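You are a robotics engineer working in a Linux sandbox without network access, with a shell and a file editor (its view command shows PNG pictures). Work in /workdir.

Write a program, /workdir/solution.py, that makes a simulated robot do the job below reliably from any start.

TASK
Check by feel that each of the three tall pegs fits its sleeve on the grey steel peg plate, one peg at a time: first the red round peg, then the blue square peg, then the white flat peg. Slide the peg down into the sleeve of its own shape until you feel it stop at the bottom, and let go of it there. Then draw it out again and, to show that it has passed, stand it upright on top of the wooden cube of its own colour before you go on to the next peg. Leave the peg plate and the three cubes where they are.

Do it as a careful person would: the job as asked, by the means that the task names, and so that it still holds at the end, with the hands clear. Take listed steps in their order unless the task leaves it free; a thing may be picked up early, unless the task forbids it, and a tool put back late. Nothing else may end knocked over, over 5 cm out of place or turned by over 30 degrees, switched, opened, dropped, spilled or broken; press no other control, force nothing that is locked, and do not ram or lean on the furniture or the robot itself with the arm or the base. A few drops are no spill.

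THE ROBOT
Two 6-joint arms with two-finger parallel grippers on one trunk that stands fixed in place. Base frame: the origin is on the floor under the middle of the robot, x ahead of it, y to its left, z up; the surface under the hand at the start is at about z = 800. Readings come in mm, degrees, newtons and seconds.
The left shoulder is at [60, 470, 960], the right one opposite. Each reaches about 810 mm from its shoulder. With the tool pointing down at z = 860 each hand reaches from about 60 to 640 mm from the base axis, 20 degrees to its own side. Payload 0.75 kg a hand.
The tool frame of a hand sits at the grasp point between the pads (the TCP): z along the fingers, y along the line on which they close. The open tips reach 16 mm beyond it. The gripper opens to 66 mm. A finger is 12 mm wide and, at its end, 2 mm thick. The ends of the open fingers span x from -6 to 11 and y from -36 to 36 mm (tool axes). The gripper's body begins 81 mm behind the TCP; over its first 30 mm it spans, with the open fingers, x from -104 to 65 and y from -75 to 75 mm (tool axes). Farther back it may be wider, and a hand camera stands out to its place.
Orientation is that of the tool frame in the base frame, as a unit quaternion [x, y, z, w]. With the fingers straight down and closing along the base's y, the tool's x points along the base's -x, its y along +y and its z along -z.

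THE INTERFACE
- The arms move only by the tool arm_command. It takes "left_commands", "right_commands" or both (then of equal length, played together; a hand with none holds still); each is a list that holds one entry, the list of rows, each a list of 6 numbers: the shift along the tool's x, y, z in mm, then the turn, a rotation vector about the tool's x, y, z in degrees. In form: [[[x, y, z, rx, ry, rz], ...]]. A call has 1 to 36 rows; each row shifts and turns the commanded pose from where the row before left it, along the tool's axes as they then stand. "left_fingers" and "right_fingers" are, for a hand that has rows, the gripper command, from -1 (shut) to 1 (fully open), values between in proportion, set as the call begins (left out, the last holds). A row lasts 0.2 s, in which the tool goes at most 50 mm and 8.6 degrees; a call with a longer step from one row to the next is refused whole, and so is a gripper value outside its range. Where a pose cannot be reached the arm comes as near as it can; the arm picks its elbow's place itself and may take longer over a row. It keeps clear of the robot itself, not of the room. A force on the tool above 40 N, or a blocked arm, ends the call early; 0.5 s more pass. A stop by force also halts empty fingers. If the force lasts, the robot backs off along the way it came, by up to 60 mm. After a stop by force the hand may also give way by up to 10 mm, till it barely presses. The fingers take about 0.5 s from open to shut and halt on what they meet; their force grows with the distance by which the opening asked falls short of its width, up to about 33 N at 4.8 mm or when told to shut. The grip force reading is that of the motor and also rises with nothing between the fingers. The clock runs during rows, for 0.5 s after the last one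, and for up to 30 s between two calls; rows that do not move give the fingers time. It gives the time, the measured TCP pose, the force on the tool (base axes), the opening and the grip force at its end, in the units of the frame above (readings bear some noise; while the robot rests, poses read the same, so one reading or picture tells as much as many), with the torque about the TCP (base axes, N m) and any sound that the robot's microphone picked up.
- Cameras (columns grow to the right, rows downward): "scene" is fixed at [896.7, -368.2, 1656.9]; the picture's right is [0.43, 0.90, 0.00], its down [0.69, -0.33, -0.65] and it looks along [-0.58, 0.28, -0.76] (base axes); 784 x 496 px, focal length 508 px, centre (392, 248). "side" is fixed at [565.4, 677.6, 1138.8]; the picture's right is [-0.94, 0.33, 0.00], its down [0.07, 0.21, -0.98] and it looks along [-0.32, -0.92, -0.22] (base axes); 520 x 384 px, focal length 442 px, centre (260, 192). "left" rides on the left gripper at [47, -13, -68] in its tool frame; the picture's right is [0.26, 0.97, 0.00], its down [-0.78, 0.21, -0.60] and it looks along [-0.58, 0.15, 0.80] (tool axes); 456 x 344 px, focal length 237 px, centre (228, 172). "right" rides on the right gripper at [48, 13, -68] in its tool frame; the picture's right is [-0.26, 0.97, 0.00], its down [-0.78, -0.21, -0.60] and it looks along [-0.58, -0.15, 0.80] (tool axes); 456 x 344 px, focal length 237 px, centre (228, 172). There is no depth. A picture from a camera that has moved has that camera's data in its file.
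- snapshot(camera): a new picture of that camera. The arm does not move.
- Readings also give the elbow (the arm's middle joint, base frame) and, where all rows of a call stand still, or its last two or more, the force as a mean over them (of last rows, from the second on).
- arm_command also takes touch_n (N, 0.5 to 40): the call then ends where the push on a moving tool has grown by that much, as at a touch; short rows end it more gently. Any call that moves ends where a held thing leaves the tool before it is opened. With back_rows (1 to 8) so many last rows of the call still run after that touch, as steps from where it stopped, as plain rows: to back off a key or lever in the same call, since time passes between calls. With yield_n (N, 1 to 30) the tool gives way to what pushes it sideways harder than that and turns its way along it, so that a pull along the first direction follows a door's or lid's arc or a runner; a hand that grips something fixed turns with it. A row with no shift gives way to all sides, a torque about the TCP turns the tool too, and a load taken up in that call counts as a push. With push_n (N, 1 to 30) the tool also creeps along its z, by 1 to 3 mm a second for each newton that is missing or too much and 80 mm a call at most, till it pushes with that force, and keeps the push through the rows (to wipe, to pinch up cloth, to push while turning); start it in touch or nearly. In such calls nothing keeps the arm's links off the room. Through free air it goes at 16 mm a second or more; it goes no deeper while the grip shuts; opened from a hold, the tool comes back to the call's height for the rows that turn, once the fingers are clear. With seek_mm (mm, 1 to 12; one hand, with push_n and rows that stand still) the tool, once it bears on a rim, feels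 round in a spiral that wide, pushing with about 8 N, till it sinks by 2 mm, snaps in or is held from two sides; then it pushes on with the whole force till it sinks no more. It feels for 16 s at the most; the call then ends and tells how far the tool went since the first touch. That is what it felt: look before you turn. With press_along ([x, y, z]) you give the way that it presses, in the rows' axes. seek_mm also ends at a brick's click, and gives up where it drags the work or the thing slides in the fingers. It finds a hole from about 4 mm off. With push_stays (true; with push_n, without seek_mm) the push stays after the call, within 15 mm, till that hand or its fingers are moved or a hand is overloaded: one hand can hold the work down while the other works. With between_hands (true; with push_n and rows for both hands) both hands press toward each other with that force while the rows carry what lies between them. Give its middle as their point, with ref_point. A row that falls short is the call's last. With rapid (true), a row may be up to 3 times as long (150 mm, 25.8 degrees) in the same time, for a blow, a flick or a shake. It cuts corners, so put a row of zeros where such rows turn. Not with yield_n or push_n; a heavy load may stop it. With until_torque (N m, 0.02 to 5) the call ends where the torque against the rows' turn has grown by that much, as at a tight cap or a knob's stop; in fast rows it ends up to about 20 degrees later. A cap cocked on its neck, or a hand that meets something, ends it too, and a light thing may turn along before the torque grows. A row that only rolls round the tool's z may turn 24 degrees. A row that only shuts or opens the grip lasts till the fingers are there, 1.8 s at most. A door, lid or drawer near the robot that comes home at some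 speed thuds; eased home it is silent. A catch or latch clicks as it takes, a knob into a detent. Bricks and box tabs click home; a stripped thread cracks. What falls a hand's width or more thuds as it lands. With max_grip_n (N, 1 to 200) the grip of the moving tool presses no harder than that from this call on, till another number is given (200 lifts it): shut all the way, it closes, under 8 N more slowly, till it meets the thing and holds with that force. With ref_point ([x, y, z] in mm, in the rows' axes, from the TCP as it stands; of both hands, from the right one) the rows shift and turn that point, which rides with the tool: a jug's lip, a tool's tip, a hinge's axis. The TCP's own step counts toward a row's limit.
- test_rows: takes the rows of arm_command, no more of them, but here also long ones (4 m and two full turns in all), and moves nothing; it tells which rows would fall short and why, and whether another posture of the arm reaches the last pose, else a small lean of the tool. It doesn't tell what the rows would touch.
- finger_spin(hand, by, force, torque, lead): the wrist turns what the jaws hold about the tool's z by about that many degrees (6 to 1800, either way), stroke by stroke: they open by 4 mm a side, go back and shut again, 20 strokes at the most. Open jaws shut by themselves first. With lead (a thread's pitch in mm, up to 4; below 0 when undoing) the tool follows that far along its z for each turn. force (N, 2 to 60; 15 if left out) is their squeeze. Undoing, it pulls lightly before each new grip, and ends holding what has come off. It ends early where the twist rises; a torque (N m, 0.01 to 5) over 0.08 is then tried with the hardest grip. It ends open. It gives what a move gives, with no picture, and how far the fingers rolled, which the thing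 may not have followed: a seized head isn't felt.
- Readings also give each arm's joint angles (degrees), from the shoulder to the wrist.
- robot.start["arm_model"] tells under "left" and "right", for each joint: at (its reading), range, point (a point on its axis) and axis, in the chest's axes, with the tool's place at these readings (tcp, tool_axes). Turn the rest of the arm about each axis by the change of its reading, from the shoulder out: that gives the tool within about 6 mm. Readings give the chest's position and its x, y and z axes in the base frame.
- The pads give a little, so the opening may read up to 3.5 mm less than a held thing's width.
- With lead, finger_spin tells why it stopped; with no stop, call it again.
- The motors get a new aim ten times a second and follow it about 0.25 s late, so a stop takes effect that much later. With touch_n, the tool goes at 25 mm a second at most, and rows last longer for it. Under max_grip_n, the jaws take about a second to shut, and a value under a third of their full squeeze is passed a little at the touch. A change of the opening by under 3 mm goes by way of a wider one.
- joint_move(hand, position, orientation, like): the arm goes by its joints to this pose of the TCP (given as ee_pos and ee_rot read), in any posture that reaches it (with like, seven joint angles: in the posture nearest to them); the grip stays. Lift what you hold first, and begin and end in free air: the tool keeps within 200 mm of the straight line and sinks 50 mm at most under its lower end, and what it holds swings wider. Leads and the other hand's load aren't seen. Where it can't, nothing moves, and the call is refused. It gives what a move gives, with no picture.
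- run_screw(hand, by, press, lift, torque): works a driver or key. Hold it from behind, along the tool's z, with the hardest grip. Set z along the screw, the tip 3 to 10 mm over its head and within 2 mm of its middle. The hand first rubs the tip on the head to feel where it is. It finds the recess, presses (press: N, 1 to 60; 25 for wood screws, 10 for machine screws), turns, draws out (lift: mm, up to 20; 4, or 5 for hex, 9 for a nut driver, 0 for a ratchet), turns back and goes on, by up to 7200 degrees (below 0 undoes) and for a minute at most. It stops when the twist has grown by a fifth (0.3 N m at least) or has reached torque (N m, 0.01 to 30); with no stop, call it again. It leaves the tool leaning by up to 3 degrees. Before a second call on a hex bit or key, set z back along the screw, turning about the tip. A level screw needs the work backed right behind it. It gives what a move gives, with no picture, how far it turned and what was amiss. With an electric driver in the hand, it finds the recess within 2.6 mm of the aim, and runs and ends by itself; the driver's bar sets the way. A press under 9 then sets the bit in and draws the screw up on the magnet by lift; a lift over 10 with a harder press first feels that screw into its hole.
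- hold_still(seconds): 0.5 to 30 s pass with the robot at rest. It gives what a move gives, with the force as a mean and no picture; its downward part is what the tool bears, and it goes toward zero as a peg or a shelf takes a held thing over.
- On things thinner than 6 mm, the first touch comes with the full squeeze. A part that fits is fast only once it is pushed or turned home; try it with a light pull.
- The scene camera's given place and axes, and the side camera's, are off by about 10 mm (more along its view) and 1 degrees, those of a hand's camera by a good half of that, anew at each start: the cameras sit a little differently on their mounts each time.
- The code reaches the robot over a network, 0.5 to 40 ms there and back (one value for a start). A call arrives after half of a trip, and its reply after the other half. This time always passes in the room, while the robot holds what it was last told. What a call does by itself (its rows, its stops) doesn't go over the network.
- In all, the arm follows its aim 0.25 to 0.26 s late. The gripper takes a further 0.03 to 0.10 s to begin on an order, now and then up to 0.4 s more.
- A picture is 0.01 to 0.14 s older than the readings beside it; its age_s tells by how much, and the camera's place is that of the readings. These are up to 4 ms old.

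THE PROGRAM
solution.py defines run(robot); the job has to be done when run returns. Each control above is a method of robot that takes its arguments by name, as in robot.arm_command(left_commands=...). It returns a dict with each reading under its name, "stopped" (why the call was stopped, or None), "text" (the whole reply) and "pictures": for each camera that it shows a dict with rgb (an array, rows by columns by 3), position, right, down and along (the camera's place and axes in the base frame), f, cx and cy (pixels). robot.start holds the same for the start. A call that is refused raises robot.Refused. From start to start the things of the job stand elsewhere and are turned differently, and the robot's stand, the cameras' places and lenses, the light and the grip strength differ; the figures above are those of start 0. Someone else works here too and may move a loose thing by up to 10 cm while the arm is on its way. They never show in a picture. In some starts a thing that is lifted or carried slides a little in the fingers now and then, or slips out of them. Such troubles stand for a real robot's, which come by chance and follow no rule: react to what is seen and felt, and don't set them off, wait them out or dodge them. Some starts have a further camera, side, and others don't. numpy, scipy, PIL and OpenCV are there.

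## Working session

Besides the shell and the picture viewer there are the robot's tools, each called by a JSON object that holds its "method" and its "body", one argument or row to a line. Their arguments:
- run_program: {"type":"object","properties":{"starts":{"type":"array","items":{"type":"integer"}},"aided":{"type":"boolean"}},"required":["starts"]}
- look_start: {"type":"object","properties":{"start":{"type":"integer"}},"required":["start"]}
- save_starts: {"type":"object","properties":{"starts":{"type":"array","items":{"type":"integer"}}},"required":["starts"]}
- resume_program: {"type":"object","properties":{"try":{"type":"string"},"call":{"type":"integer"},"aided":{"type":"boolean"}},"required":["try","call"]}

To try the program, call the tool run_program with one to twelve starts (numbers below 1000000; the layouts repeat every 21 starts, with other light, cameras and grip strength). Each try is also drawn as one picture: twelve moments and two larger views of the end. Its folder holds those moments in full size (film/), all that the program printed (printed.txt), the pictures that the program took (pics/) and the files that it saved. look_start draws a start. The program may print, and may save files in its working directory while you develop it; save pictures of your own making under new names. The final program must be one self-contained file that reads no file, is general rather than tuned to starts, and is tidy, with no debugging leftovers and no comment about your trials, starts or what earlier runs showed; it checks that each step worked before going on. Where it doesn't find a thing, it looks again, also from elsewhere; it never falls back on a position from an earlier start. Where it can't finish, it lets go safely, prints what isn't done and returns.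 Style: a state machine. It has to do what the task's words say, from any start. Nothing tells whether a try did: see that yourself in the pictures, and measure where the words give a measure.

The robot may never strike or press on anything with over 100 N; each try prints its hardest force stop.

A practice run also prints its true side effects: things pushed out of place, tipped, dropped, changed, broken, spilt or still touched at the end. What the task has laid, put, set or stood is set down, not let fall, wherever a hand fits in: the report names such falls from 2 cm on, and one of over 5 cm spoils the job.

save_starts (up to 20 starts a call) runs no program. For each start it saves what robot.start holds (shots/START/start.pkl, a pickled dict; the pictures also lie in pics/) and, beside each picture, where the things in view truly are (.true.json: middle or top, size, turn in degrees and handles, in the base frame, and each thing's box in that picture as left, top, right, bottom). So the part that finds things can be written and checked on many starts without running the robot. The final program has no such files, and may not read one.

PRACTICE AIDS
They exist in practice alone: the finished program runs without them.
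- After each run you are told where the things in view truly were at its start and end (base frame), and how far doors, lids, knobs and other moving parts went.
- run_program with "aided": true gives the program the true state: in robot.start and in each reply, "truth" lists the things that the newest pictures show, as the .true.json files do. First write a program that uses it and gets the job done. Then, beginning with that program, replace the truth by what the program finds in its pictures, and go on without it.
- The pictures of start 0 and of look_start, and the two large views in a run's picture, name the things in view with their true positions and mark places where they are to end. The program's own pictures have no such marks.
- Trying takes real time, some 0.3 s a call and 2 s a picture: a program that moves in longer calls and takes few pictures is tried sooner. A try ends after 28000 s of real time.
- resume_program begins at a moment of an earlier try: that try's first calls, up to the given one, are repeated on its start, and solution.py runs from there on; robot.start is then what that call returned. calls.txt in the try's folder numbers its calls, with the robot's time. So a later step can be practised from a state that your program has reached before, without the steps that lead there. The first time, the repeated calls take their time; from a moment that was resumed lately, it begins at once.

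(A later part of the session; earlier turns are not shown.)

View /tmp/m0.png

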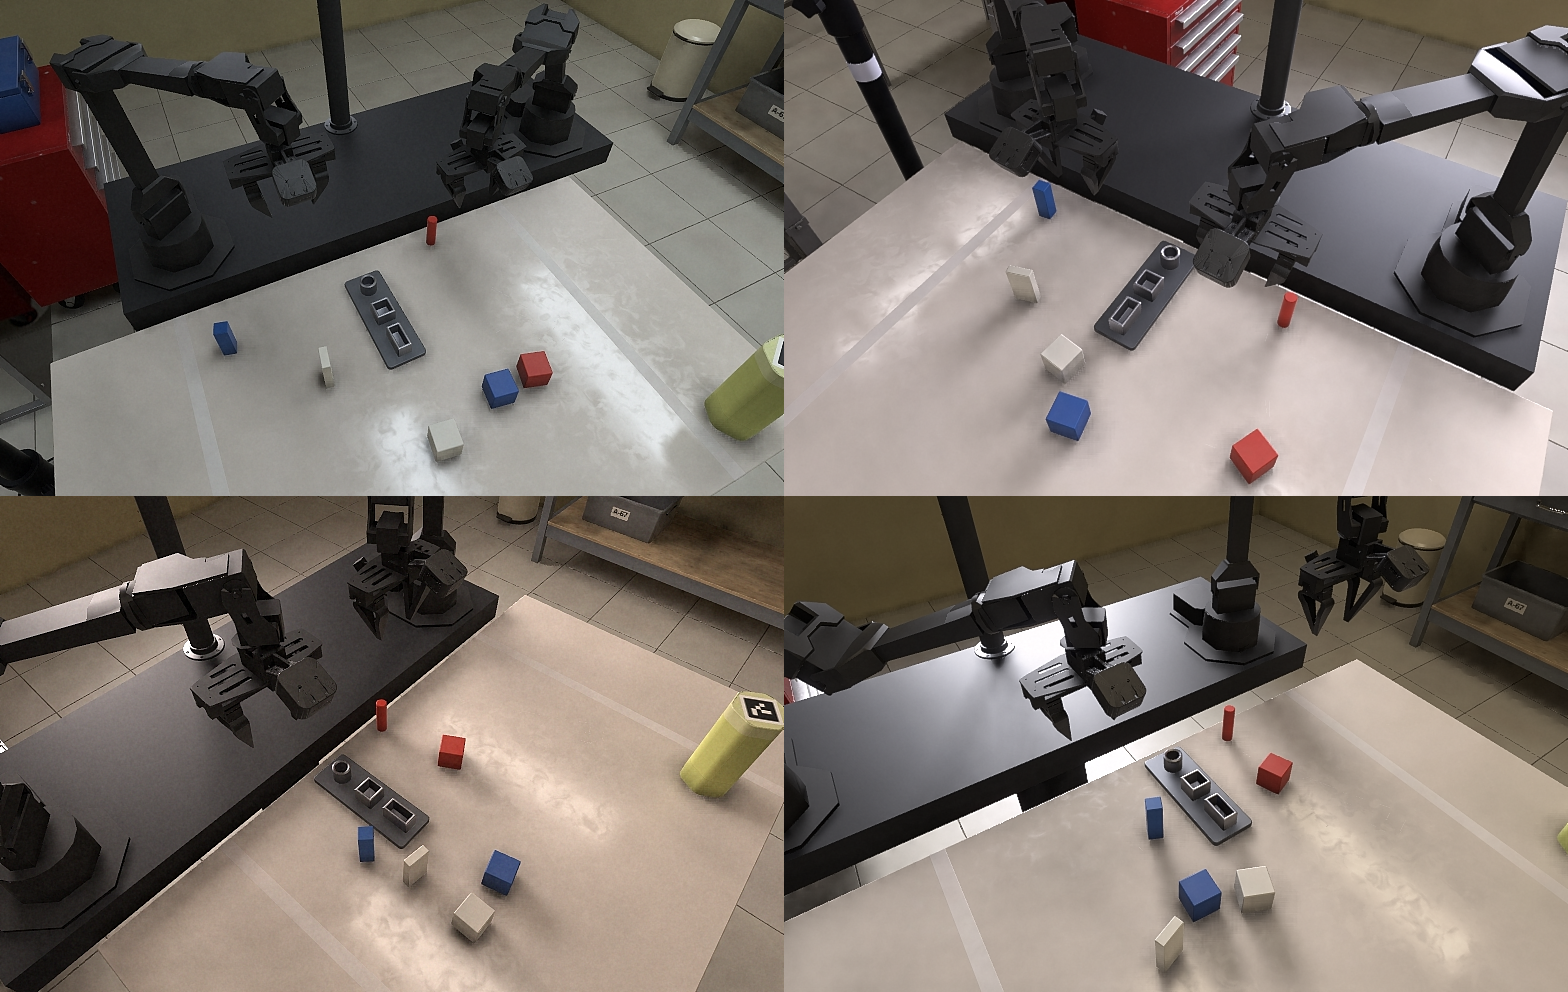

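View /tmp/m4.png

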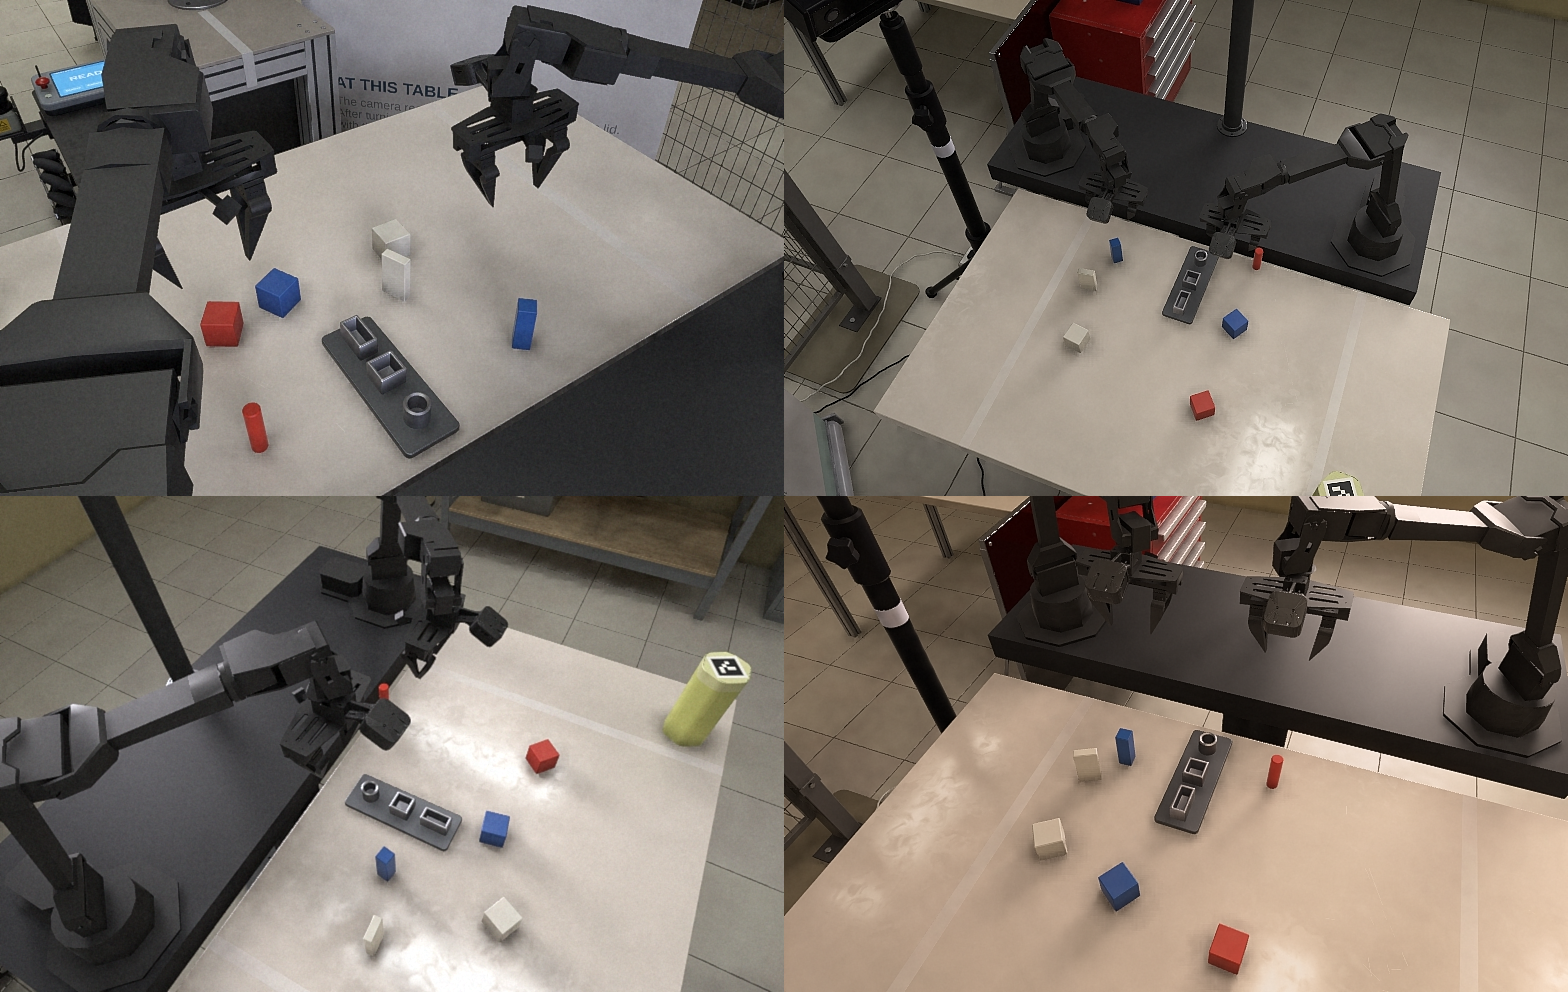

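View /tmp/m8.png

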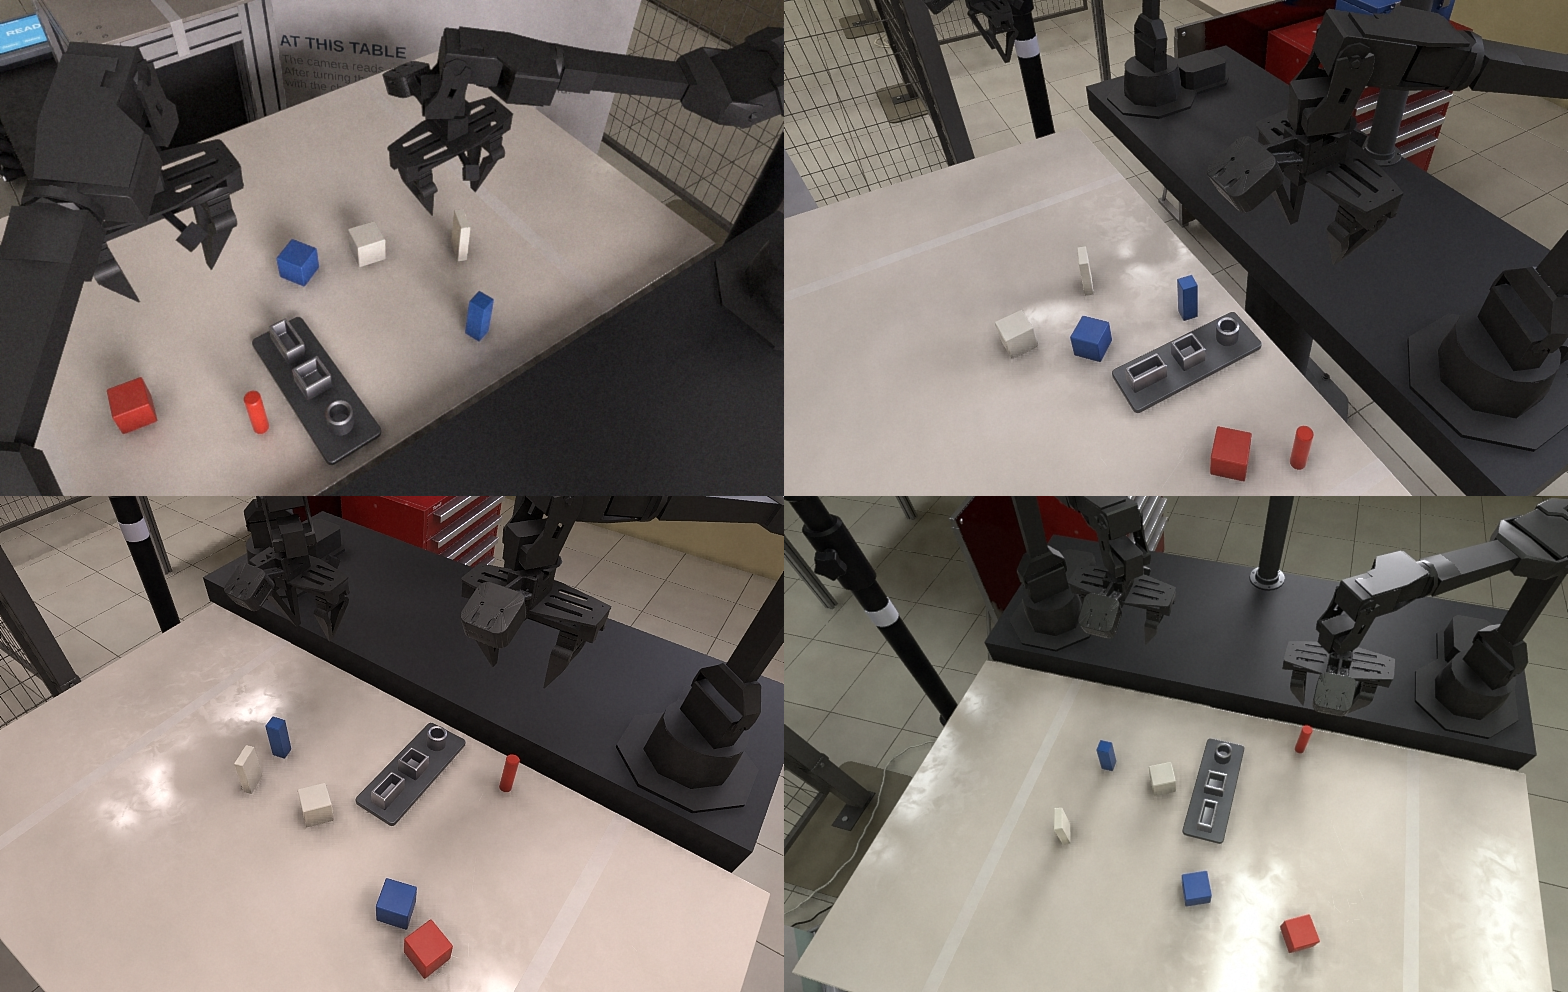

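View /tmp/m12.png

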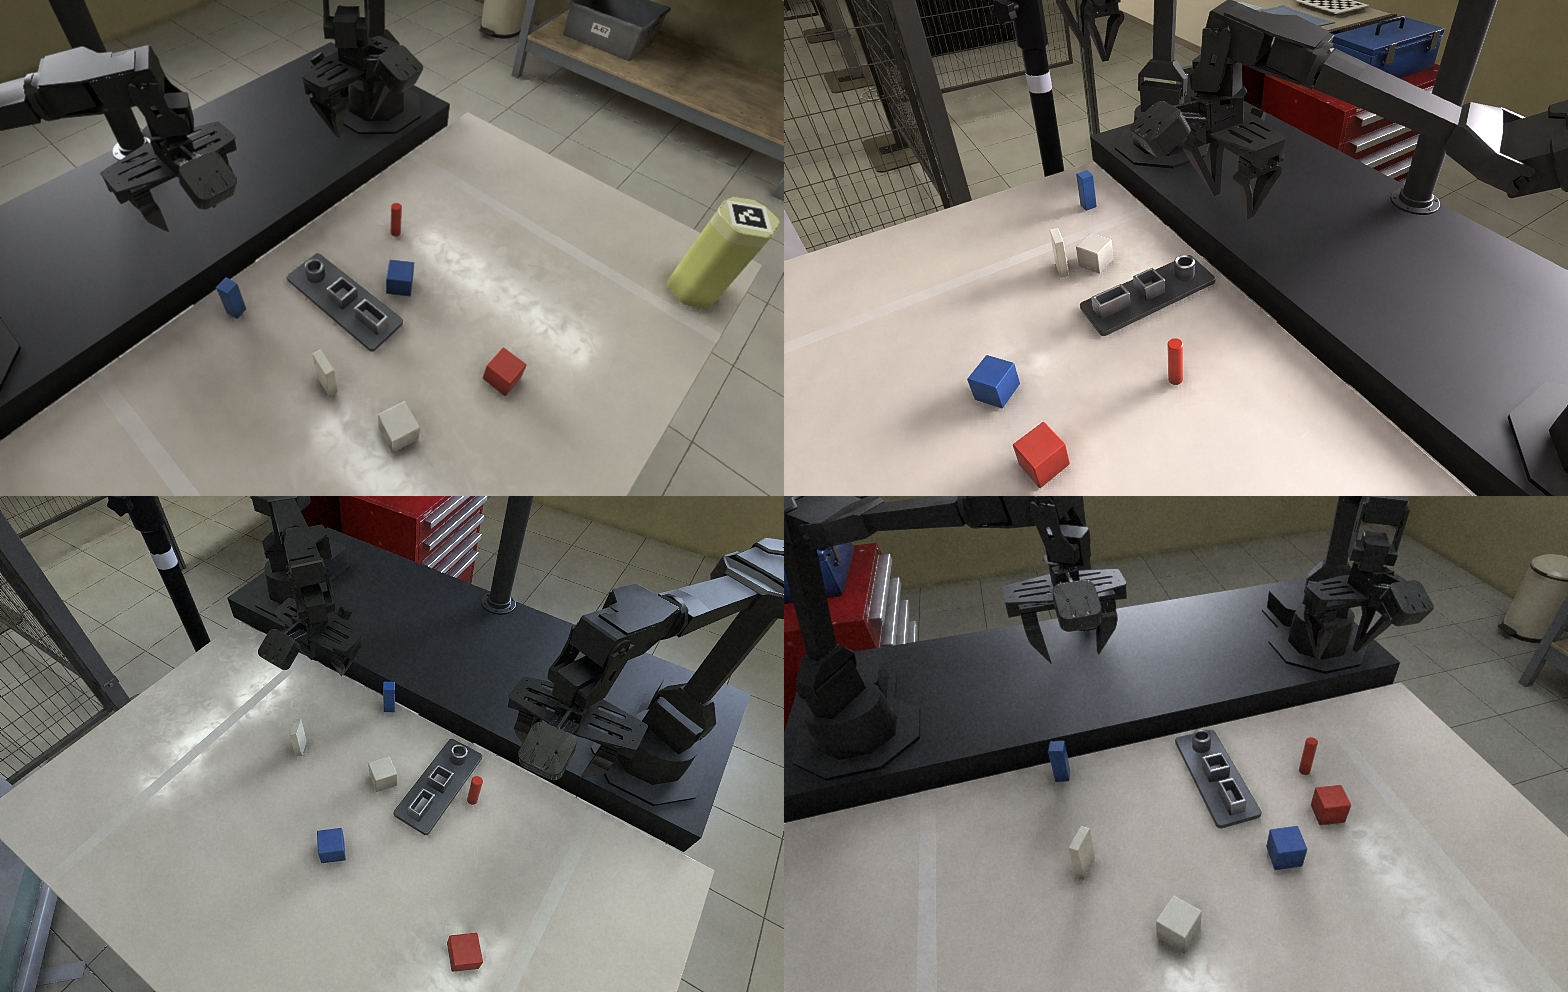

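View /tmp/m16.png

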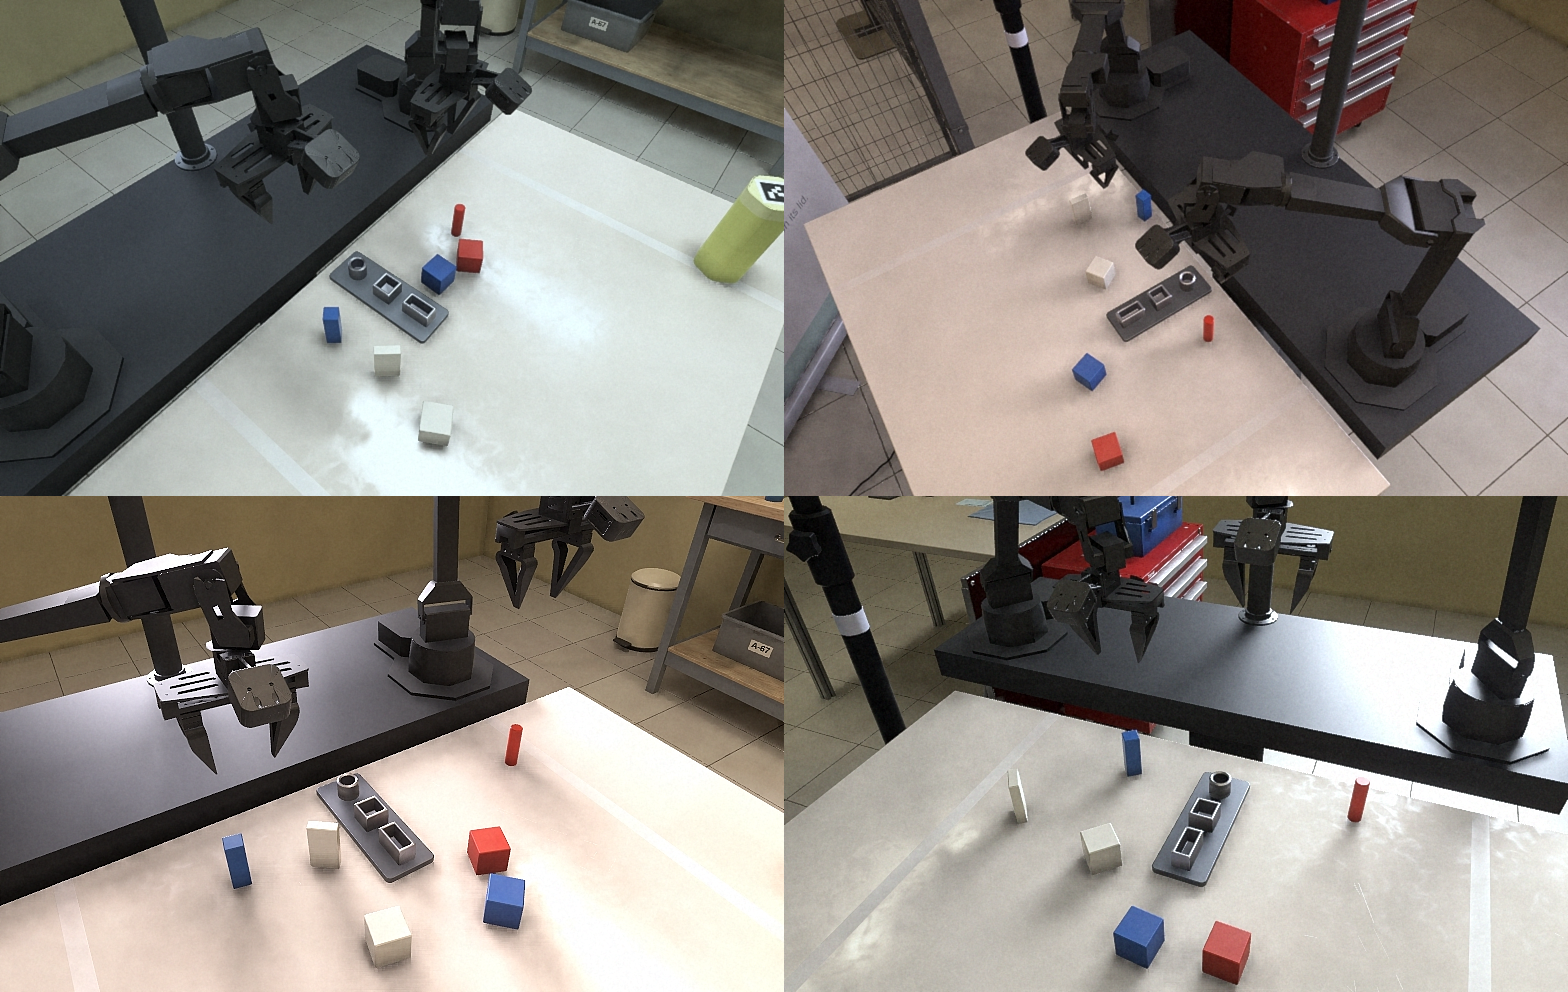

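```bash
cd /workdir && python3 -c "
from PIL import Image
W=Image.new('RGB',(456*4,344*3))
for i,s in enumerate([1,2,6,9,16,18]):
    for j,c in enumerate(['left','right']):
        k=2*i+j
        W.paste(Image.open(f'shots/{s}/pics/000_{c}.png'),(456*(k%4),344*(k//4)))
W.save('/tmp/h.png')
"
cat > reach.py <<'E'
import json,pickle
import numpy as np
for s in range(20):
    t={x['name']:x for x in json.load(open(f'shots/{s}/pics/000_scene.true.json'))['things']}
    o=[]
    for c,sh in (('red','round'),('blue','square'),('white','flat')):
        P=[t[f'{c} {sh} peg']['centre'],t[f'{sh} sleeve']['top'],t[f'{c} wooden block']['centre']]
        o.append(c[0]+' '+' '.join('%3d/%3d'%(np.hypot(p[0]-60,p[1]-470),np.hypot(p[0]-60,p[1]+470)) for p in P))
    print('%2d'%s,' | '.join(o))
d=pickle.load(open('shots/0/start.pkl','rb'))
for h in ('left','right'):
    m=d['arm_model'][h];P=np.array(m['point']+[m['tcp']])
    print(np.linalg.norm(np.diff(P,axis=0),axis=1))
E
python3 reach.py
```

```text
 0 r 478/533 669/407 700/750 | b 945/260 698/453 751/705 | w 859/432 733/506 868/665
 1 r 306/742 491/530 471/882 | b 746/308 523/560 671/733 | w 729/498 563/597 665/640
 2 r 400/601 544/477 464/686 | b 681/488 573/511 715/703 | w 709/566 609/551 783/655
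 3 r 305/784 411/662 422/832 | b 555/619 457/691 664/700 | w 749/679 508/726 648/775
 4 r 310/840 379/648 496/892 | b 564/481 420/673 547/823 | w 583/654 468/704 672/676
 5 r 308/694 450/572 633/882 | b 666/419 485/600 437/762 | w 742/471 528/634 797/616
 6 r 342/652 572/483 582/826 | b 729/452 605/522 683/662 | w 851/424 644/566 842/632
 7 r 469/633 566/499 702/831 | b 718/435 600/537 787/688 | w 788/454 640/582 868/585
 8 r 340/761 367/662 376/918 | b 586/451 409/687 600/716 | w 712/479 458/717 657/619
 9 r 287/933 360/724 369/916 | b 434/659 412/751 560/724 | w 614/599 468/783 676/734
10 r 297/751 410/614 536/927 | b 679/525 449/640 538/856 | w 717/591 494/673 610/664
11 r 376/652 539/539 633/875 | b 769/418 577/577 709/725 | w 876/544 620/620 671/507
12 r 369/755 490/578 705/850 | b 597/430 529/612 496/717 | w 688/575 575/651 761/689
13 r 523/629 605/418 662/767 | b 892/245 632/456 758/683 | w 799/426 665/501 758/390
14 r 360/742 374/654 534/972 | b 540/453 416/678 644/732 | w 705/489 464/709 528/615
15 r 366/803 406/619 457/836 | b 636/378 445/645 557/774 | w 718/504 490/677 729/677
16 r 385/730 508/512 462/713 | b 641/433 540/543 501/641 | w 686/510 578/581 772/581
17 r 330/743 410/615 538/953 | b 601/400 448/641 556/800 | w 713/410 493/674 590/569
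18 r 272/932 383/644 475/826 | b 593/489 424/669 561/836 | w 517/601 471/700 621/695
19 r 316/820 474/642 631/881 | b 598/507 521/677 697/817 | w 779/535 572/718 680/663
[ 48.           0.         305.88082647 199.99434992  99.97664727
 104.7149464   95.01526193]
[ 48.1          0.         305.81728205 200.02809803 100.01404901
 104.70477544  95.00389466]
```

View /tmp/h.png

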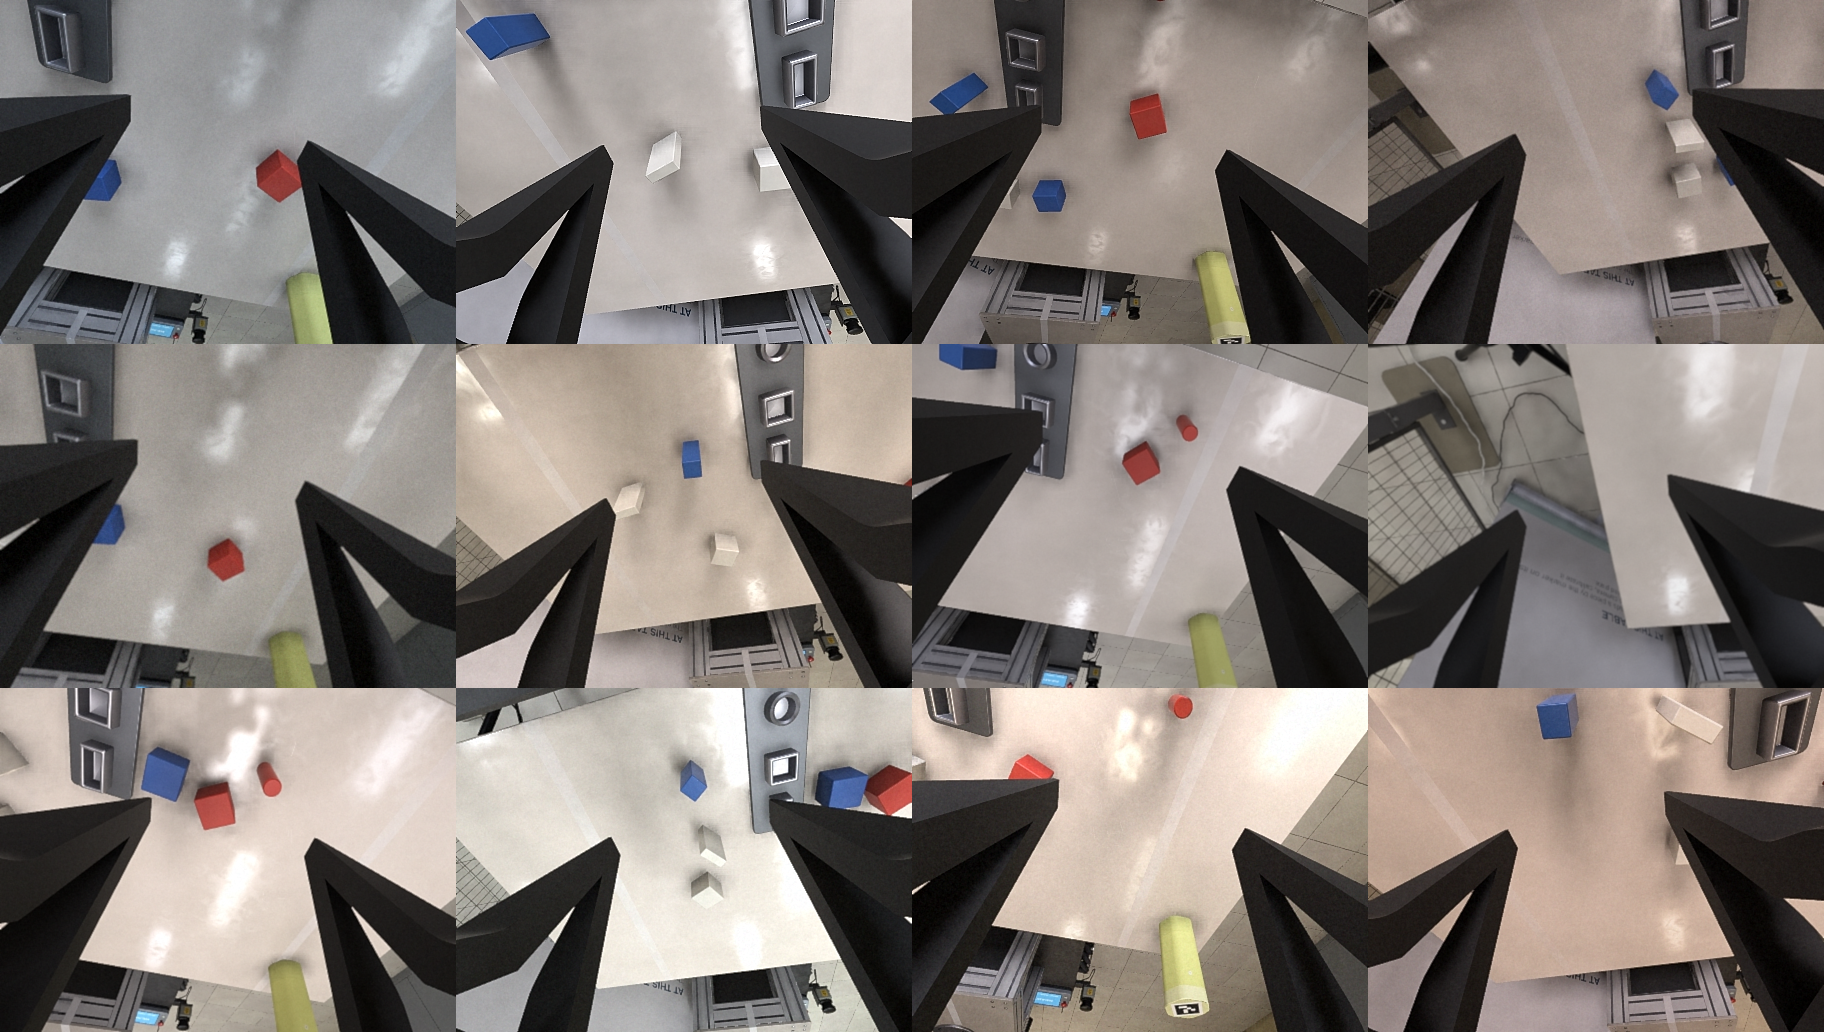

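```bash
cd /workdir && mkdir -p dev && cat > dev/exp_base.py <<'E'
import pickle, time
import numpy as np
from scipy.spatial.transform import Rotation as Rot
np.set_printoptions(precision=1, suppress=True, linewidth=200)
def tool_rot(az, tilt):
    R0 = np.diag([-1., 1., -1.])
    return Rot.from_euler('z', az, degrees=True).as_matrix() @ Rot.from_euler('y', -tilt, degrees=True).as_matrix() @ R0
class X:
    def __init__(s, robot):
        s.r = robot; s.last = robot.start; s.log = [('start', robot.start)]
        s.cmd = {h: s.pose(h) for h in ('left', 'right')}
    def pose(s, h):
        return np.array(s.last[h + '_ee_pos'], float), Rot.from_quat(s.last[h + '_ee_rot']).as_matrix()
    def go(s, h, p, R, step=30, turn=7, still=0, tag='', **kw):
        p0, R0 = s.cmd[h]; p = np.array(p, float)
        rv = Rot.from_matrix(R0.T @ R).as_rotvec()
        n = max(1, int(np.ceil(max(np.linalg.norm(p - p0) / step, np.degrees(np.linalg.norm(rv)) / turn))))
        rows = []; Rk = R0
        for k in range(n):
            rows.append([*map(float, Rk.T @ (p - p0) / n), *map(float, np.degrees(rv) / n)])
            Rk = Rk @ Rot.from_rotvec(rv / n).as_matrix()
        rows += [[0.] * 6] * still
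        t = time.time()
        s.last = s.r.arm_command(**{h + '_commands': [rows]}, **kw)
        s.cmd[h] = (p, R)
        s.log.append(('go', h, p, R, s.last))
        s.show(h, tag)
    def show(s, h, tag=''):
        p, R = s.cmd[h]; q, Q = s.pose(h)
        print(tag, 't', s.last['clock'], 'cmd', p, 'err', q - p, np.degrees(Rot.from_matrix(Q @ R.T).as_rotvec()), 'F', s.last[h + '_force'], 'w', s.last[h + '_width'], s.last[h + '_finger_force'], s.last['stopped'], list(s.last.get('pictures', {})))
    def snap(s, c):
        r = s.r.snapshot(camera=c); s.log.append(('snap', c, r, s.last)); return r
    def save(s):
        pickle.dump(s.log, open('log.pkl', 'wb'))
E
cat dev/exp_base.py - > solution.py <<'E'
def run(robot):
    x = X(robot)
    print([m for m in dir(robot) if not m.startswith('_')])
    T = {t['name']: t for t in robot.start['truth']}
    c = np.array(T['peg plate']['centre']); c[2] = 800
    x.go('left', [330, 300, 1080], tool_rot(0, 0))
    print(x.last['text']); print(list(x.last))
    h = 'right'
    r = x.snap('scene'); print(r['text'], list(r))
    for d, az, tilt in [((-60, 0, 180), 0, 0), ((-90, 0, 110), 0, 0), ((-70, 0, 80), 0, 0), ((0, 0, 80), 0, 0), ((70, 0, 80), 0, 0), ((70, 0, 100), 90, 0), ((0, -30, 130), 90, 0), ((0, 0, 100), 90, -30), ((0, 0, 100), 90, 20), ((0, 0, 100), 0, 20),((0, 0, 100), 0, 40),((0, 0, 100), 0, -30), ((0, 0, 120), -90, 0), ((0,0,120),0,0)]:
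        x.go(h, c + d, tool_rot(az, tilt), tag=str((d, az, tilt)))
        x.go(h, c + d, tool_rot(az, tilt), still=3, tag='   rest')
        x.snap(h)
    p, R = x.cmd[h]
    for ax in range(3):
        for sg in (1, 1, 1, 1, 1, 1, -1, -1, -1, -1, -1, -1):
            p = p + np.eye(3)[ax] * 1.5 * sg
            x.go(h, p, R, tag='small %d %d' % (ax, sg))
    x.save()
E
```

```text
(no output)
```

{"method": "run_program", "body": {
  "starts": [0],
  "aided": true
}}

```text
start 0: the program ran to its end; ended at 75 s after 80 calls; force stops 0; side effects: none; picture: runs/002_start0/film.png
truly, at the start (base frame, mm): red round peg middle [247.0, 30.0, 837.0], turned -25.0 degrees; round sleeve top [312.0, -150.0, 813.0], turned 0.0 degrees; red wooden block middle [612.0, 39.0, 822.0], turned 73.0 degrees; blue square peg middle [319.0, -439.0, 837.0], turned 165.0 degrees; square sleeve top [382.0, -150.0, 813.0], turned 0.0 degrees; blue wooden block middle [616.0, -36.0, 822.0], turned 170.0 degrees; white flat peg middle [455.0, -293.0, 837.0], turned 169.0 degrees; flat sleeve top [452.0, -150.0, 813.0], turned 0.0 degrees; white wooden block middle [652.0, -165.0, 822.0], turned -10.0 degrees; peg plate middle [382.0, -150.0, 819.0], turned 0.0 degrees
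truly, at the end (base frame, mm): red round peg middle [247.0, 30.0, 837.0], turned -25.0 degrees; round sleeve top [312.0, -150.0, 813.0], turned 0.0 degrees; red wooden block middle [612.0, 39.0, 822.0], turned 73.0 degrees; blue square peg middle [319.0, -439.0, 837.0], turned 165.0 degrees; square sleeve top [382.0, -150.0, 813.0], turned 0.0 degrees; blue wooden block middle [616.0, -36.0, 822.0], turned 170.0 degrees; white flat peg middle [455.0, -293.0, 837.0], turned 169.0 degrees; flat sleeve top [452.0, -150.0, 813.0], turned 0.0 degrees; white wooden block middle [652.0, -165.0, 822.0], turned -10.0 degrees; peg plate middle [382.0, -150.0, 819.0], turned 0.0 degrees
144.  920.] err [-1.2 -3.4 -7.3] [-0.9  0.6 -0.2] F [-7.6, -9.3, -5.4] w 66.1 0.0 None []
small 1 1 t 61.3 cmd [ 382.  -142.5  920. ] err [-0.5 -3.  -5.2] [-0.7  0.5 -0.2] F [-9.7, -10.8, -4.6] w 66.1 0.0 None []
small 1 1 t 62.0 cmd [ 382. -141.  920.] err [-0.2 -3.  -3.5] [-0.5  0.3 -0.2] F [-10.7, -10.6, -3.6] w 66.1 0.2 None []
small 1 -1 t 62.7 cmd [ 382.  -142.5  920. ] err [-0.1 -1.3 -3.2] [-0.5  0.2 -0.2] F [-6.7, -7.6, -1.9] w 66.1 0.0 None []
small 1 -1 t 63.5 cmd [ 382. -144.  920.] err [-0.1  0.2 -3.2] [-0.5  0.2 -0.2] F [3.2, 3.1, 0.9] w 66.1 0.0 None []
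small 1 -1 t 64.2 cmd [ 382.  -145.5  920. ] err [ 0.3  1.3 -3.2] [-0.5  0.2 -0.3] F [6.2, 6.2, 1.6] w 66.1 0.0 None []
small 1 -1 t 64.9 cmd [ 382. -147.  920.] err [ 0.7  1.9 -4.1] [-0.6  0.3 -0.3] F [8.1, 10.3, 2.3] w 66.1 0.0 None []
small 1 -1 t 65.6 cmd [ 382.  -148.5  920. ] err [ 0.8  2.2 -5. ] [-0.7  0.3 -0.2] F [9.7, 11.1, 3.3] w 66.1 0.1 None []
small 1 -1 t 66.4 cmd [ 382. -150.  920.] err [ 0.9  1.9 -6.3] [-0.8  0.5 -0.2] F [10.3, 11.7, 2.6] w 66.1 0.0 None []
small 2 1 t 67.1 cmd [ 382.  -150.   921.5] err [ 0.8  1.8 -7.9] [-0.8  0.5 -0.2] F [11.1, 12.9, 0.9] w 66.1 0.1 None []
small 2 1 t 67.8 cmd [ 382. -150.  923.] err [ 0.7  1.6 -9.4] [-0.8  0.6 -0.2] F [8.7, 8.6, -1.3] w 66.1 0.0 None []
small 2 1 t 68.5 cmd [ 382.  -150.   924.5] err [  0.1   1.4 -11. ] [-0.9  0.7 -0.3] F [7.9, 9.3, -2.9] w 66.1 0.0 None []
small 2 1 t 69.3 cmd [ 382. -150.  926.] err [ -0.6   0.6 -12.2] [-1.1  0.8 -0.3] F [7.1, 8.7, -4.1] w 66.1 0.0 None []
small 2 1 t 70.0 cmd [ 382.  -150.   927.5] err [ -0.7  -0.5 -13.4] [-1.1  1.  -0.3] F [4.0, 6.3, -5.6] w 66.1 0.1 None []
small 2 1 t 70.7 cmd [ 382. -150.  929.] err [ -1.6  -1.4 -14.7] [-1.5  1.1 -0.3] F [1.6, 1.9, -7.1] w 66.1 0.1 None []
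small 2 -1 t 71.4 cmd [ 382.  -150.   927.5] err [ -1.5  -1.4 -13. ] [-1.5  1.1 -0.3] F [7.6, 6.7, -4.3] w 66.1 0.1 None []
small 2 -1 t 72.2 cmd [ 382. -150.  926.] err [ -1.1  -1.1 -11.3] [-1.4  1.1 -0.2] F [3.3, 4.5, -3.4] w 66.1 0.1 None []
small 2 -1 t 72.9 cmd [ 382.  -150.   924.5] err [-0.1 -0.2 -9.8] [-1.1  0.9 -0.3] F [8.4, 9.3, -0.3] w 66.1 0.1 None []
small 2 -1 t 73.6 cmd [ 382. -150.  923.] err [ 0.3  0.2 -8.3] [-1.   0.7 -0.2] F [9.3, 10.1, 1.4] w 66.1 0.2 None []
small 2 -1 t 74.3 cmd [ 382.  -150.   921.5] err [ 0.5  0.6 -7.1] [-0.8  0.6 -0.3] F [12.3, 12.1, 1.8] w 66.1 0.0 None []
small 2 -1 t 75.1 cmd [ 382. -150.  920.] err [ 0.5  0.6 -5.7] [-0.8  0.5 -0.3] F [8.6, 10.1, 0.9] w 66.1 0.0 None []
```

```bash
cd /workdir && ls runs/002_start0 runs/002_start0/pics | head -40 | tr '\n' ' '; cut -c1-260 runs/002_start0/printed.txt | head -72; head -5 runs/002_start0/calls.txt | cut -c1-200
```

```text
runs/002_start0: calls.txt film film.png log.pkl pics printed.txt solution.py  runs/002_start0/pics: 000_left.json 000_left.png 000_right.json 000_right.png 000_scene.json 000_scene.png 000_side.json 000_side.png 002_scene.json 002_scene.png 005_right.json 005_right.png 009_right.json 009_right.png 012_right.json 012_right.png 015_right.json 015_right.png 019_right.json 019_right.png 023_right.json 023_right.png 026_right.json 026_right.png 030_right.json 030_right.png 033_right.json 033_right.png 037_right.json 037_right.png ['Refused', 'start']
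 t 2.4 cmd [ 330.  300. 1080.] err [ 3.3 -2.3 -1.9] [-0.2  0.3  0.2] F [11.9, -7.1, 4.8] w 66.1 0.0 None []
clock: 2.4
left_ee_pos: [333.3, 297.7, 1078.1]
left_ee_rot: [-0.002, 1.0, -0.002, -0.003]
left_force: [11.9, -7.1, 4.8]
left_ft_torque: [-0.13, -0.43, 0.02]
left_width: 66.1
left_finger_force: 0.0
left_joint angles: [32.1, -6.8, 0.0, 94.3, 0.3, 92.6, 32.2]
left_elbow: [80.0, 456.9, 1264.8]
right_ee_pos: [319.8, -270.1, 1106.0]
right_ee_rot: [0.0, 1.0, -0.003, -0.003]
right_force: [1.4, 1.0, 3.0]
right_ft_torque: [-0.13, 0.25, 0.02]
right_width: 66.1
right_finger_force: 0.1
right_joint angles: [37.7, -5.2, 0.0, 87.1, -0.1, 98.5, 37.6]
right_elbow: [86.0, -450.1, 1263.8]
left joints allow a turn about the tool's z of: [200.0, -140.0]
chest position: [-0.0, 0.0, 960.0]
chest axes: [[1.0, 0.0, 0.0], [0.0, 1.0, 0.0], [0.0, 0.0, 1.0]]
['stopped', 'text', 'clock', 'left_ee_pos', 'left_ee_rot', 'left_force', 'left_ft_torque', 'left_width', 'left_finger_force', 'left_joint angles', 'left_elbow', 'right_ee_pos', 'right_ee_rot', 'right_force', 'right_ft_torque', 'right_width', 'right_finger_forc
taken ['stopped', 'text', 'taken', 'truth', 'pictures']
((-60, 0, 180), 0, 0) t 4.2 cmd [ 322. -150.  980.] err [-2.  -3.2  0.8] [-0.5  0.2  0. ] F [-8.1, -12.6, -2.5] w 66.1 0.1 None []
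   rest t 5.5 cmd [ 322. -150.  980.] err [-1.7 -1.7  0.9] [-0.3 -0.1 -0.1] F [-4.7, -7.2, -0.2] w 66.1 0.0 None []
((-90, 0, 110), 0, 0) t 6.7 cmd [ 292. -150.  910.] err [2.5 0.3 6.7] [ 0.5 -0.7 -0.1] F [1.8, 2.3, 5.8] w 66.1 0.0 None []
   rest t 8.0 cmd [ 292. -150.  910.] err [1.7 0.  5.2] [ 0.3 -0.6 -0.1] F [2.2, 1.9, 6.1] w 66.1 0.1 None []
((-70, 0, 80), 0, 0) t 9.0 cmd [ 312. -150.  880.] err [-1.8 -1.   3.3] [-0.1 -0.3 -0.1] F [-6.2, -6.9, 2.6] w 66.1 0.0 None []
   rest t 10.3 cmd [ 312. -150.  880.] err [-1.4 -0.8  3. ] [-0.1 -0.3 -0.1] F [-5.5, -6.9, 3.2] w 66.1 0.0 None []
((0, 0, 80), 0, 0) t 11.5 cmd [ 382. -150.  880.] err [-2.4 -1.1  1.8] [-0.1 -0.3 -0.1] F [-12.8, -12.4, -0.5] w 66.1 0.0 None []
   rest t 12.8 cmd [ 382. -150.  880.] err [-1.5 -0.5  2.1] [-0.1 -0.3 -0.1] F [-12.0, -11.5, -0.9] w 66.1 0.1 None []
((70, 0, 80), 0, 0) t 14.0 cmd [ 452. -150.  880.] err [-2.7 -0.9  1.7] [-0.2 -0.2 -0.1] F [-16.5, -12.9, -1.8] w 66.1 0.1 None []
   rest t 15.3 cmd [ 452. -150.  880.] err [-1.6 -0.1  2. ] [-0.2 -0.2 -0.1] F [-16.7, -13.2, -2.2] w 66.1 0.2 None []
((70, 0, 100), 90, 0) t 18.5 cmd [ 452. -150.  900.] err [-2.6 -2.1 -9.6] [-0.8  1.  -0.3] F [-6.9, -6.1, -5.2] w 66.1 0.0 None []
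   rest t 19.9 cmd [ 452. -150.  900.] err [-2.2 -2.1 -9.2] [-0.8  0.8 -0.3] F [-3.1, -3.9, -4.1] w 66.1 0.1 None []
((0, -30, 130), 90, 0) t 21.0 cmd [ 382. -180.  930.] err [  1.9   0.9 -11.1] [-1.   1.  -0.1] F [15.8, 12.3, 0.1] w 66.1 0.0 None []
   rest t 22.4 cmd [ 382. -180.  930.] err [  0.7   0.2 -11.2] [-1.   1.  -0.1] F [13.4, 11.7, -1.5] w 66.1 0.0 None []
((0, 0, 100), 90, -30) t 23.9 cmd [ 382. -150.  900.] err [-0.3 -1.1  0.8] [ 0.2 -0.   0. ] F [-13.6, -19.1, -2.5] w 66.1 0.0 None []
   rest t 25.2 cmd [ 382. -150.  900.] err [ 0.1 -0.9  0.7] [ 0.  -0.2  0. ] F [-13.3, -19.1, -1.1] w 66.1 0.0 None []
((0, 0, 100), 90, 20) t 27.4 cmd [ 382. -150.  900.] err [ -0.6   0.5 -10.8] [-1.5  0.7  0.3] F [14.7, 12.4, -1.6] w 66.1 0.1 None []
   rest t 28.7 cmd [ 382. -150.  900.] err [ -0.6   0.2 -10.9] [-1.2  0.7  0.1] F [13.5, 10.8, -2.2] w 66.1 0.1 None []
((0, 0, 100), 0, 20) t 31.9 cmd [ 382. -150.  900.] err [-0.7 -2.3  0.9] [-0.1 -0.   0.1] F [-9.2, -13.5, -1.0] w 66.1 0.1 None []
   rest t 33.2 cmd [ 382. -150.  900.] err [-0.4 -1.9  0.9] [-0.2 -0.  -0. ] F [-8.2, -13.0, -1.1] w 66.1 0.1 None []
((0, 0, 100), 0, 40) t 34.4 cmd [ 382. -150.  900.] err [ 1.3 -1.3 -9.6] [-1.   0.7 -0.7] F [8.1, 14.2, -5.0] w 66.1 0.0 None []
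   rest t 35.7 cmd [ 382. -150.  900.] err [ 1.4 -1.6 -9.6] [-1.1  0.4 -0.3] F [7.8, 13.9, -4.2] w 66.1 0.2 None []
((0, 0, 100), 0, -30) t 38.4 cmd [ 382. -150.  900.] err [-0.3 -0.8  0.5] [-0.5 -0.7  0. ] F [-18.6, -14.5, -2.1] w 66.1 0.1 None []
   rest t 39.8 cmd [ 382. -150.  900.] err [-0.3  0.1  0.5] [-0.2 -0.3  0.1] F [-19.4, -13.4, -1.2] w 66.1 0.1 None []
((0, 0, 120), -90, 0) t 43.1 cmd [ 382. -150.  920.] err [  1.   -0.7 -12. ] [-0.9  1.1  0.2] F [14.2, 13.4, -1.2] w 66.1 0.1 None []
   rest t 44.4 cmd [ 382. -150.  920.] err [  1.   -1.1 -11.9] [-0.9  0.9  0.2] F [12.9, 11.8, -2.3] w 66.1 0.1 None []
((0, 0, 120), 0, 0) t 47.6 cmd [ 382. -150.  920.] err [  0.   -0.8 -11.3] [-1.1  0.8 -0.5] F [9.1, 8.9, -1.5] w 66.1 0.1 None []
   rest t 48.9 cmd [ 382. -150.  920.] err [  0.   -0.7 -11.3] [-1.1  0.8 -0.3] F [10.9, 11.5, -1.2] w 66.1 0.1 None []
small 0 1 t 49.7 cmd [ 383.5 -150.   920. ] err [ -1.3  -0.8 -11.2] [-1.1  0.8 -0.3] F [2.8, 3.1, -4.1] w 66.1 0.0 None []
small 0 1 t 50.4 cmd [ 385. -150.  920.] err [ -2.2  -1.4 -10.9] [-1.   0.8 -0.2] F [0.8, 2.0, -4.7] w 66.1 0.2 None []
small 0 1 t 51.1 cmd [ 386.5 -150.   920. ] err [ -2.9  -1.9 -10.7] [-1.   0.8 -0.2] F [-5.8, -4.8, -7.4] w 66.1 0.2 None []
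small 0 1 t 51.9 cmd [ 388. -150.  920.] err [-2.4 -2.  -8.6] [-0.9  0.6 -0.2] F [-7.5, -5.4, -6.0] w 66.1 0.1 None []
small 0 1 t 52.6 cmd [ 389.5 -150.   920. ] err [-2.6 -1.  -6.7] [-0.7  0.5 -0.2] F [-9.5, -8.4, -5.3] w 66.1 0.0 None []
small 0 1 t 53.3 cmd [ 391. -150.  920.] err [-2.  -0.7 -3.4] [-0.6  0.3 -0.2] F [-11.4, -10.0, -4.1] w 66.1 0.0 None []
small 0 -1 t 54.0 cmd [ 389.5 -150.   920. ] err [-0.4 -0.7 -3.2] [-0.6  0.3 -0.2] F [-1.4, -0.9, 0.0] w 66.1 0.1 None []
small 0 -1 t 54.8 cmd [ 388. -150.  920.] err [ 1.1 -0.6 -3.2] [-0.6  0.3 -0.2] F [6.8, 6.2, 2.9] w 66.1 0.1 None []
small 0 -1 t 55.5 cmd [ 386.5 -150.   920. ] err [ 2.3 -0.3 -3.3] [-0.6  0.3 -0.2] F [7.8, 6.8, 2.8] w 66.1 0.0 None []
small 0 -1 t 56.2 cmd [ 385. -150.  920.] err [ 2.2 -0.1 -4.8] [-0.6  0.5 -0.2] F [10.8, 10.1, 2.8] w 66.1 0.0 None []
small 0 -1 t 56.9 cmd [ 383.5 -150.   920. ] err [ 2.3 -0.5 -6. ] [-0.8  0.5 -0.2] F [11.9, 10.7, 2.4] w 66.1 0.0 None []
small 0 -1 t 57.7 cmd [ 382. -150.  920.] err [ 1.9 -0.7 -8.3] [-0.9  0.7 -0.2] F [13.8, 11.5, 1.1] w 66.1 0.2 None []
small 1 1 t 58.4 cmd [ 382.  -148.5  920. ] err [ 1.  -1.7 -8.2] [-0.9  0.7 -0.2] F [5.3, 2.9, -1.8] w 66.1 0.1 None []
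small 1 1 t 59.1 cmd [ 382. -147.  920.] err [ 0.1 -2.2 -8.1] [-0.9  0.7 -0.2] F [-1.7, -2.6, -3.9] w 66.1 0.1 None []
small 1 1 t 59.8 cmd [ 382.  -145.5  920. ] err [-0.8 -2.6 -7.7] [-0.9  0.7 -0.2] F [-7.1, -7.7, -5.7] w 66.1 0.1 None []
small 1 1 t 60.6 cmd [ 382. -144.  920.] err [-1.2 -3.4 -7.3] [-0.9  0.6 -0.2] F [-7.6, -9.3, -5.4] w 66.1 0.0 None []
small 1 1 t 61.3 cmd [ 382.  -142.5  920. ] err [-0.5 -3.  -5.2] [-0.7  0.5 -0.2] F [-9.7, -10.8, -4.6] w 66.1 0.0 None []
small 1 1 t 62.0 cmd [ 382. -141.  920.] err [-0.2 -3.  -3.5] [-0.5  0.3 -0.2] F [-10.7, -10.6, -3.6] w 66.1 0.2 None []
small 1 -1 t 62.7 cmd [ 382.  -142.5  920. ] err [-0.1 -1.3 -3.2] [-0.5  0.2 -0.2] F [-6.7, -7.6, -1.9] w 66.1 0.0 None []
small 1 -1 t 63.5 cmd [ 382. -144.  920.] err [-0.1  0.2 -3.2] [-0.5  0.2 -0.2] F [3.2, 3.1, 0.9] w 66.1 0.0 None []
1 2.4 s arm_command
2 2.4 s snapshot
3 4.2 s arm_command
4 5.5 s arm_command
5 5.6 s snapshot
```

```bash
cd /workdir && cat > dev/mont.py <<'E'
import sys,glob
from PIL import Image, ImageDraw
def mont(files,out,cols=4,scale=1):
    ims=[Image.open(f).convert('RGB') if isinstance(f,str) else Image.fromarray(f) for f in files]
    w=max(i.width for i in ims);h=max(i.height for i in ims)
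    W=Image.new('RGB',(w*cols,h*((len(ims)+cols-1)//cols)))
    for k,i in enumerate(ims):
        if isinstance(files[k],str): ImageDraw.Draw(i).text((3,3),files[k].split('/')[-1],fill=(0,255,0))
        W.paste(i,(w*(k%cols),h*(k//cols)))
    if scale!=1: W=W.resize((int(W.width*scale),int(W.height*scale)),Image.LANCZOS)
    W.save(out)
if __name__=='__main__':
    mont(sys.argv[3:],'/tmp/m.png',int(sys.argv[1]),float(sys.argv[2]))
E
python3 dev/mont.py 4 1 $(ls runs/002_start0/pics/*right.png | tail -14 | head -12)
```

```text
(no output)
```

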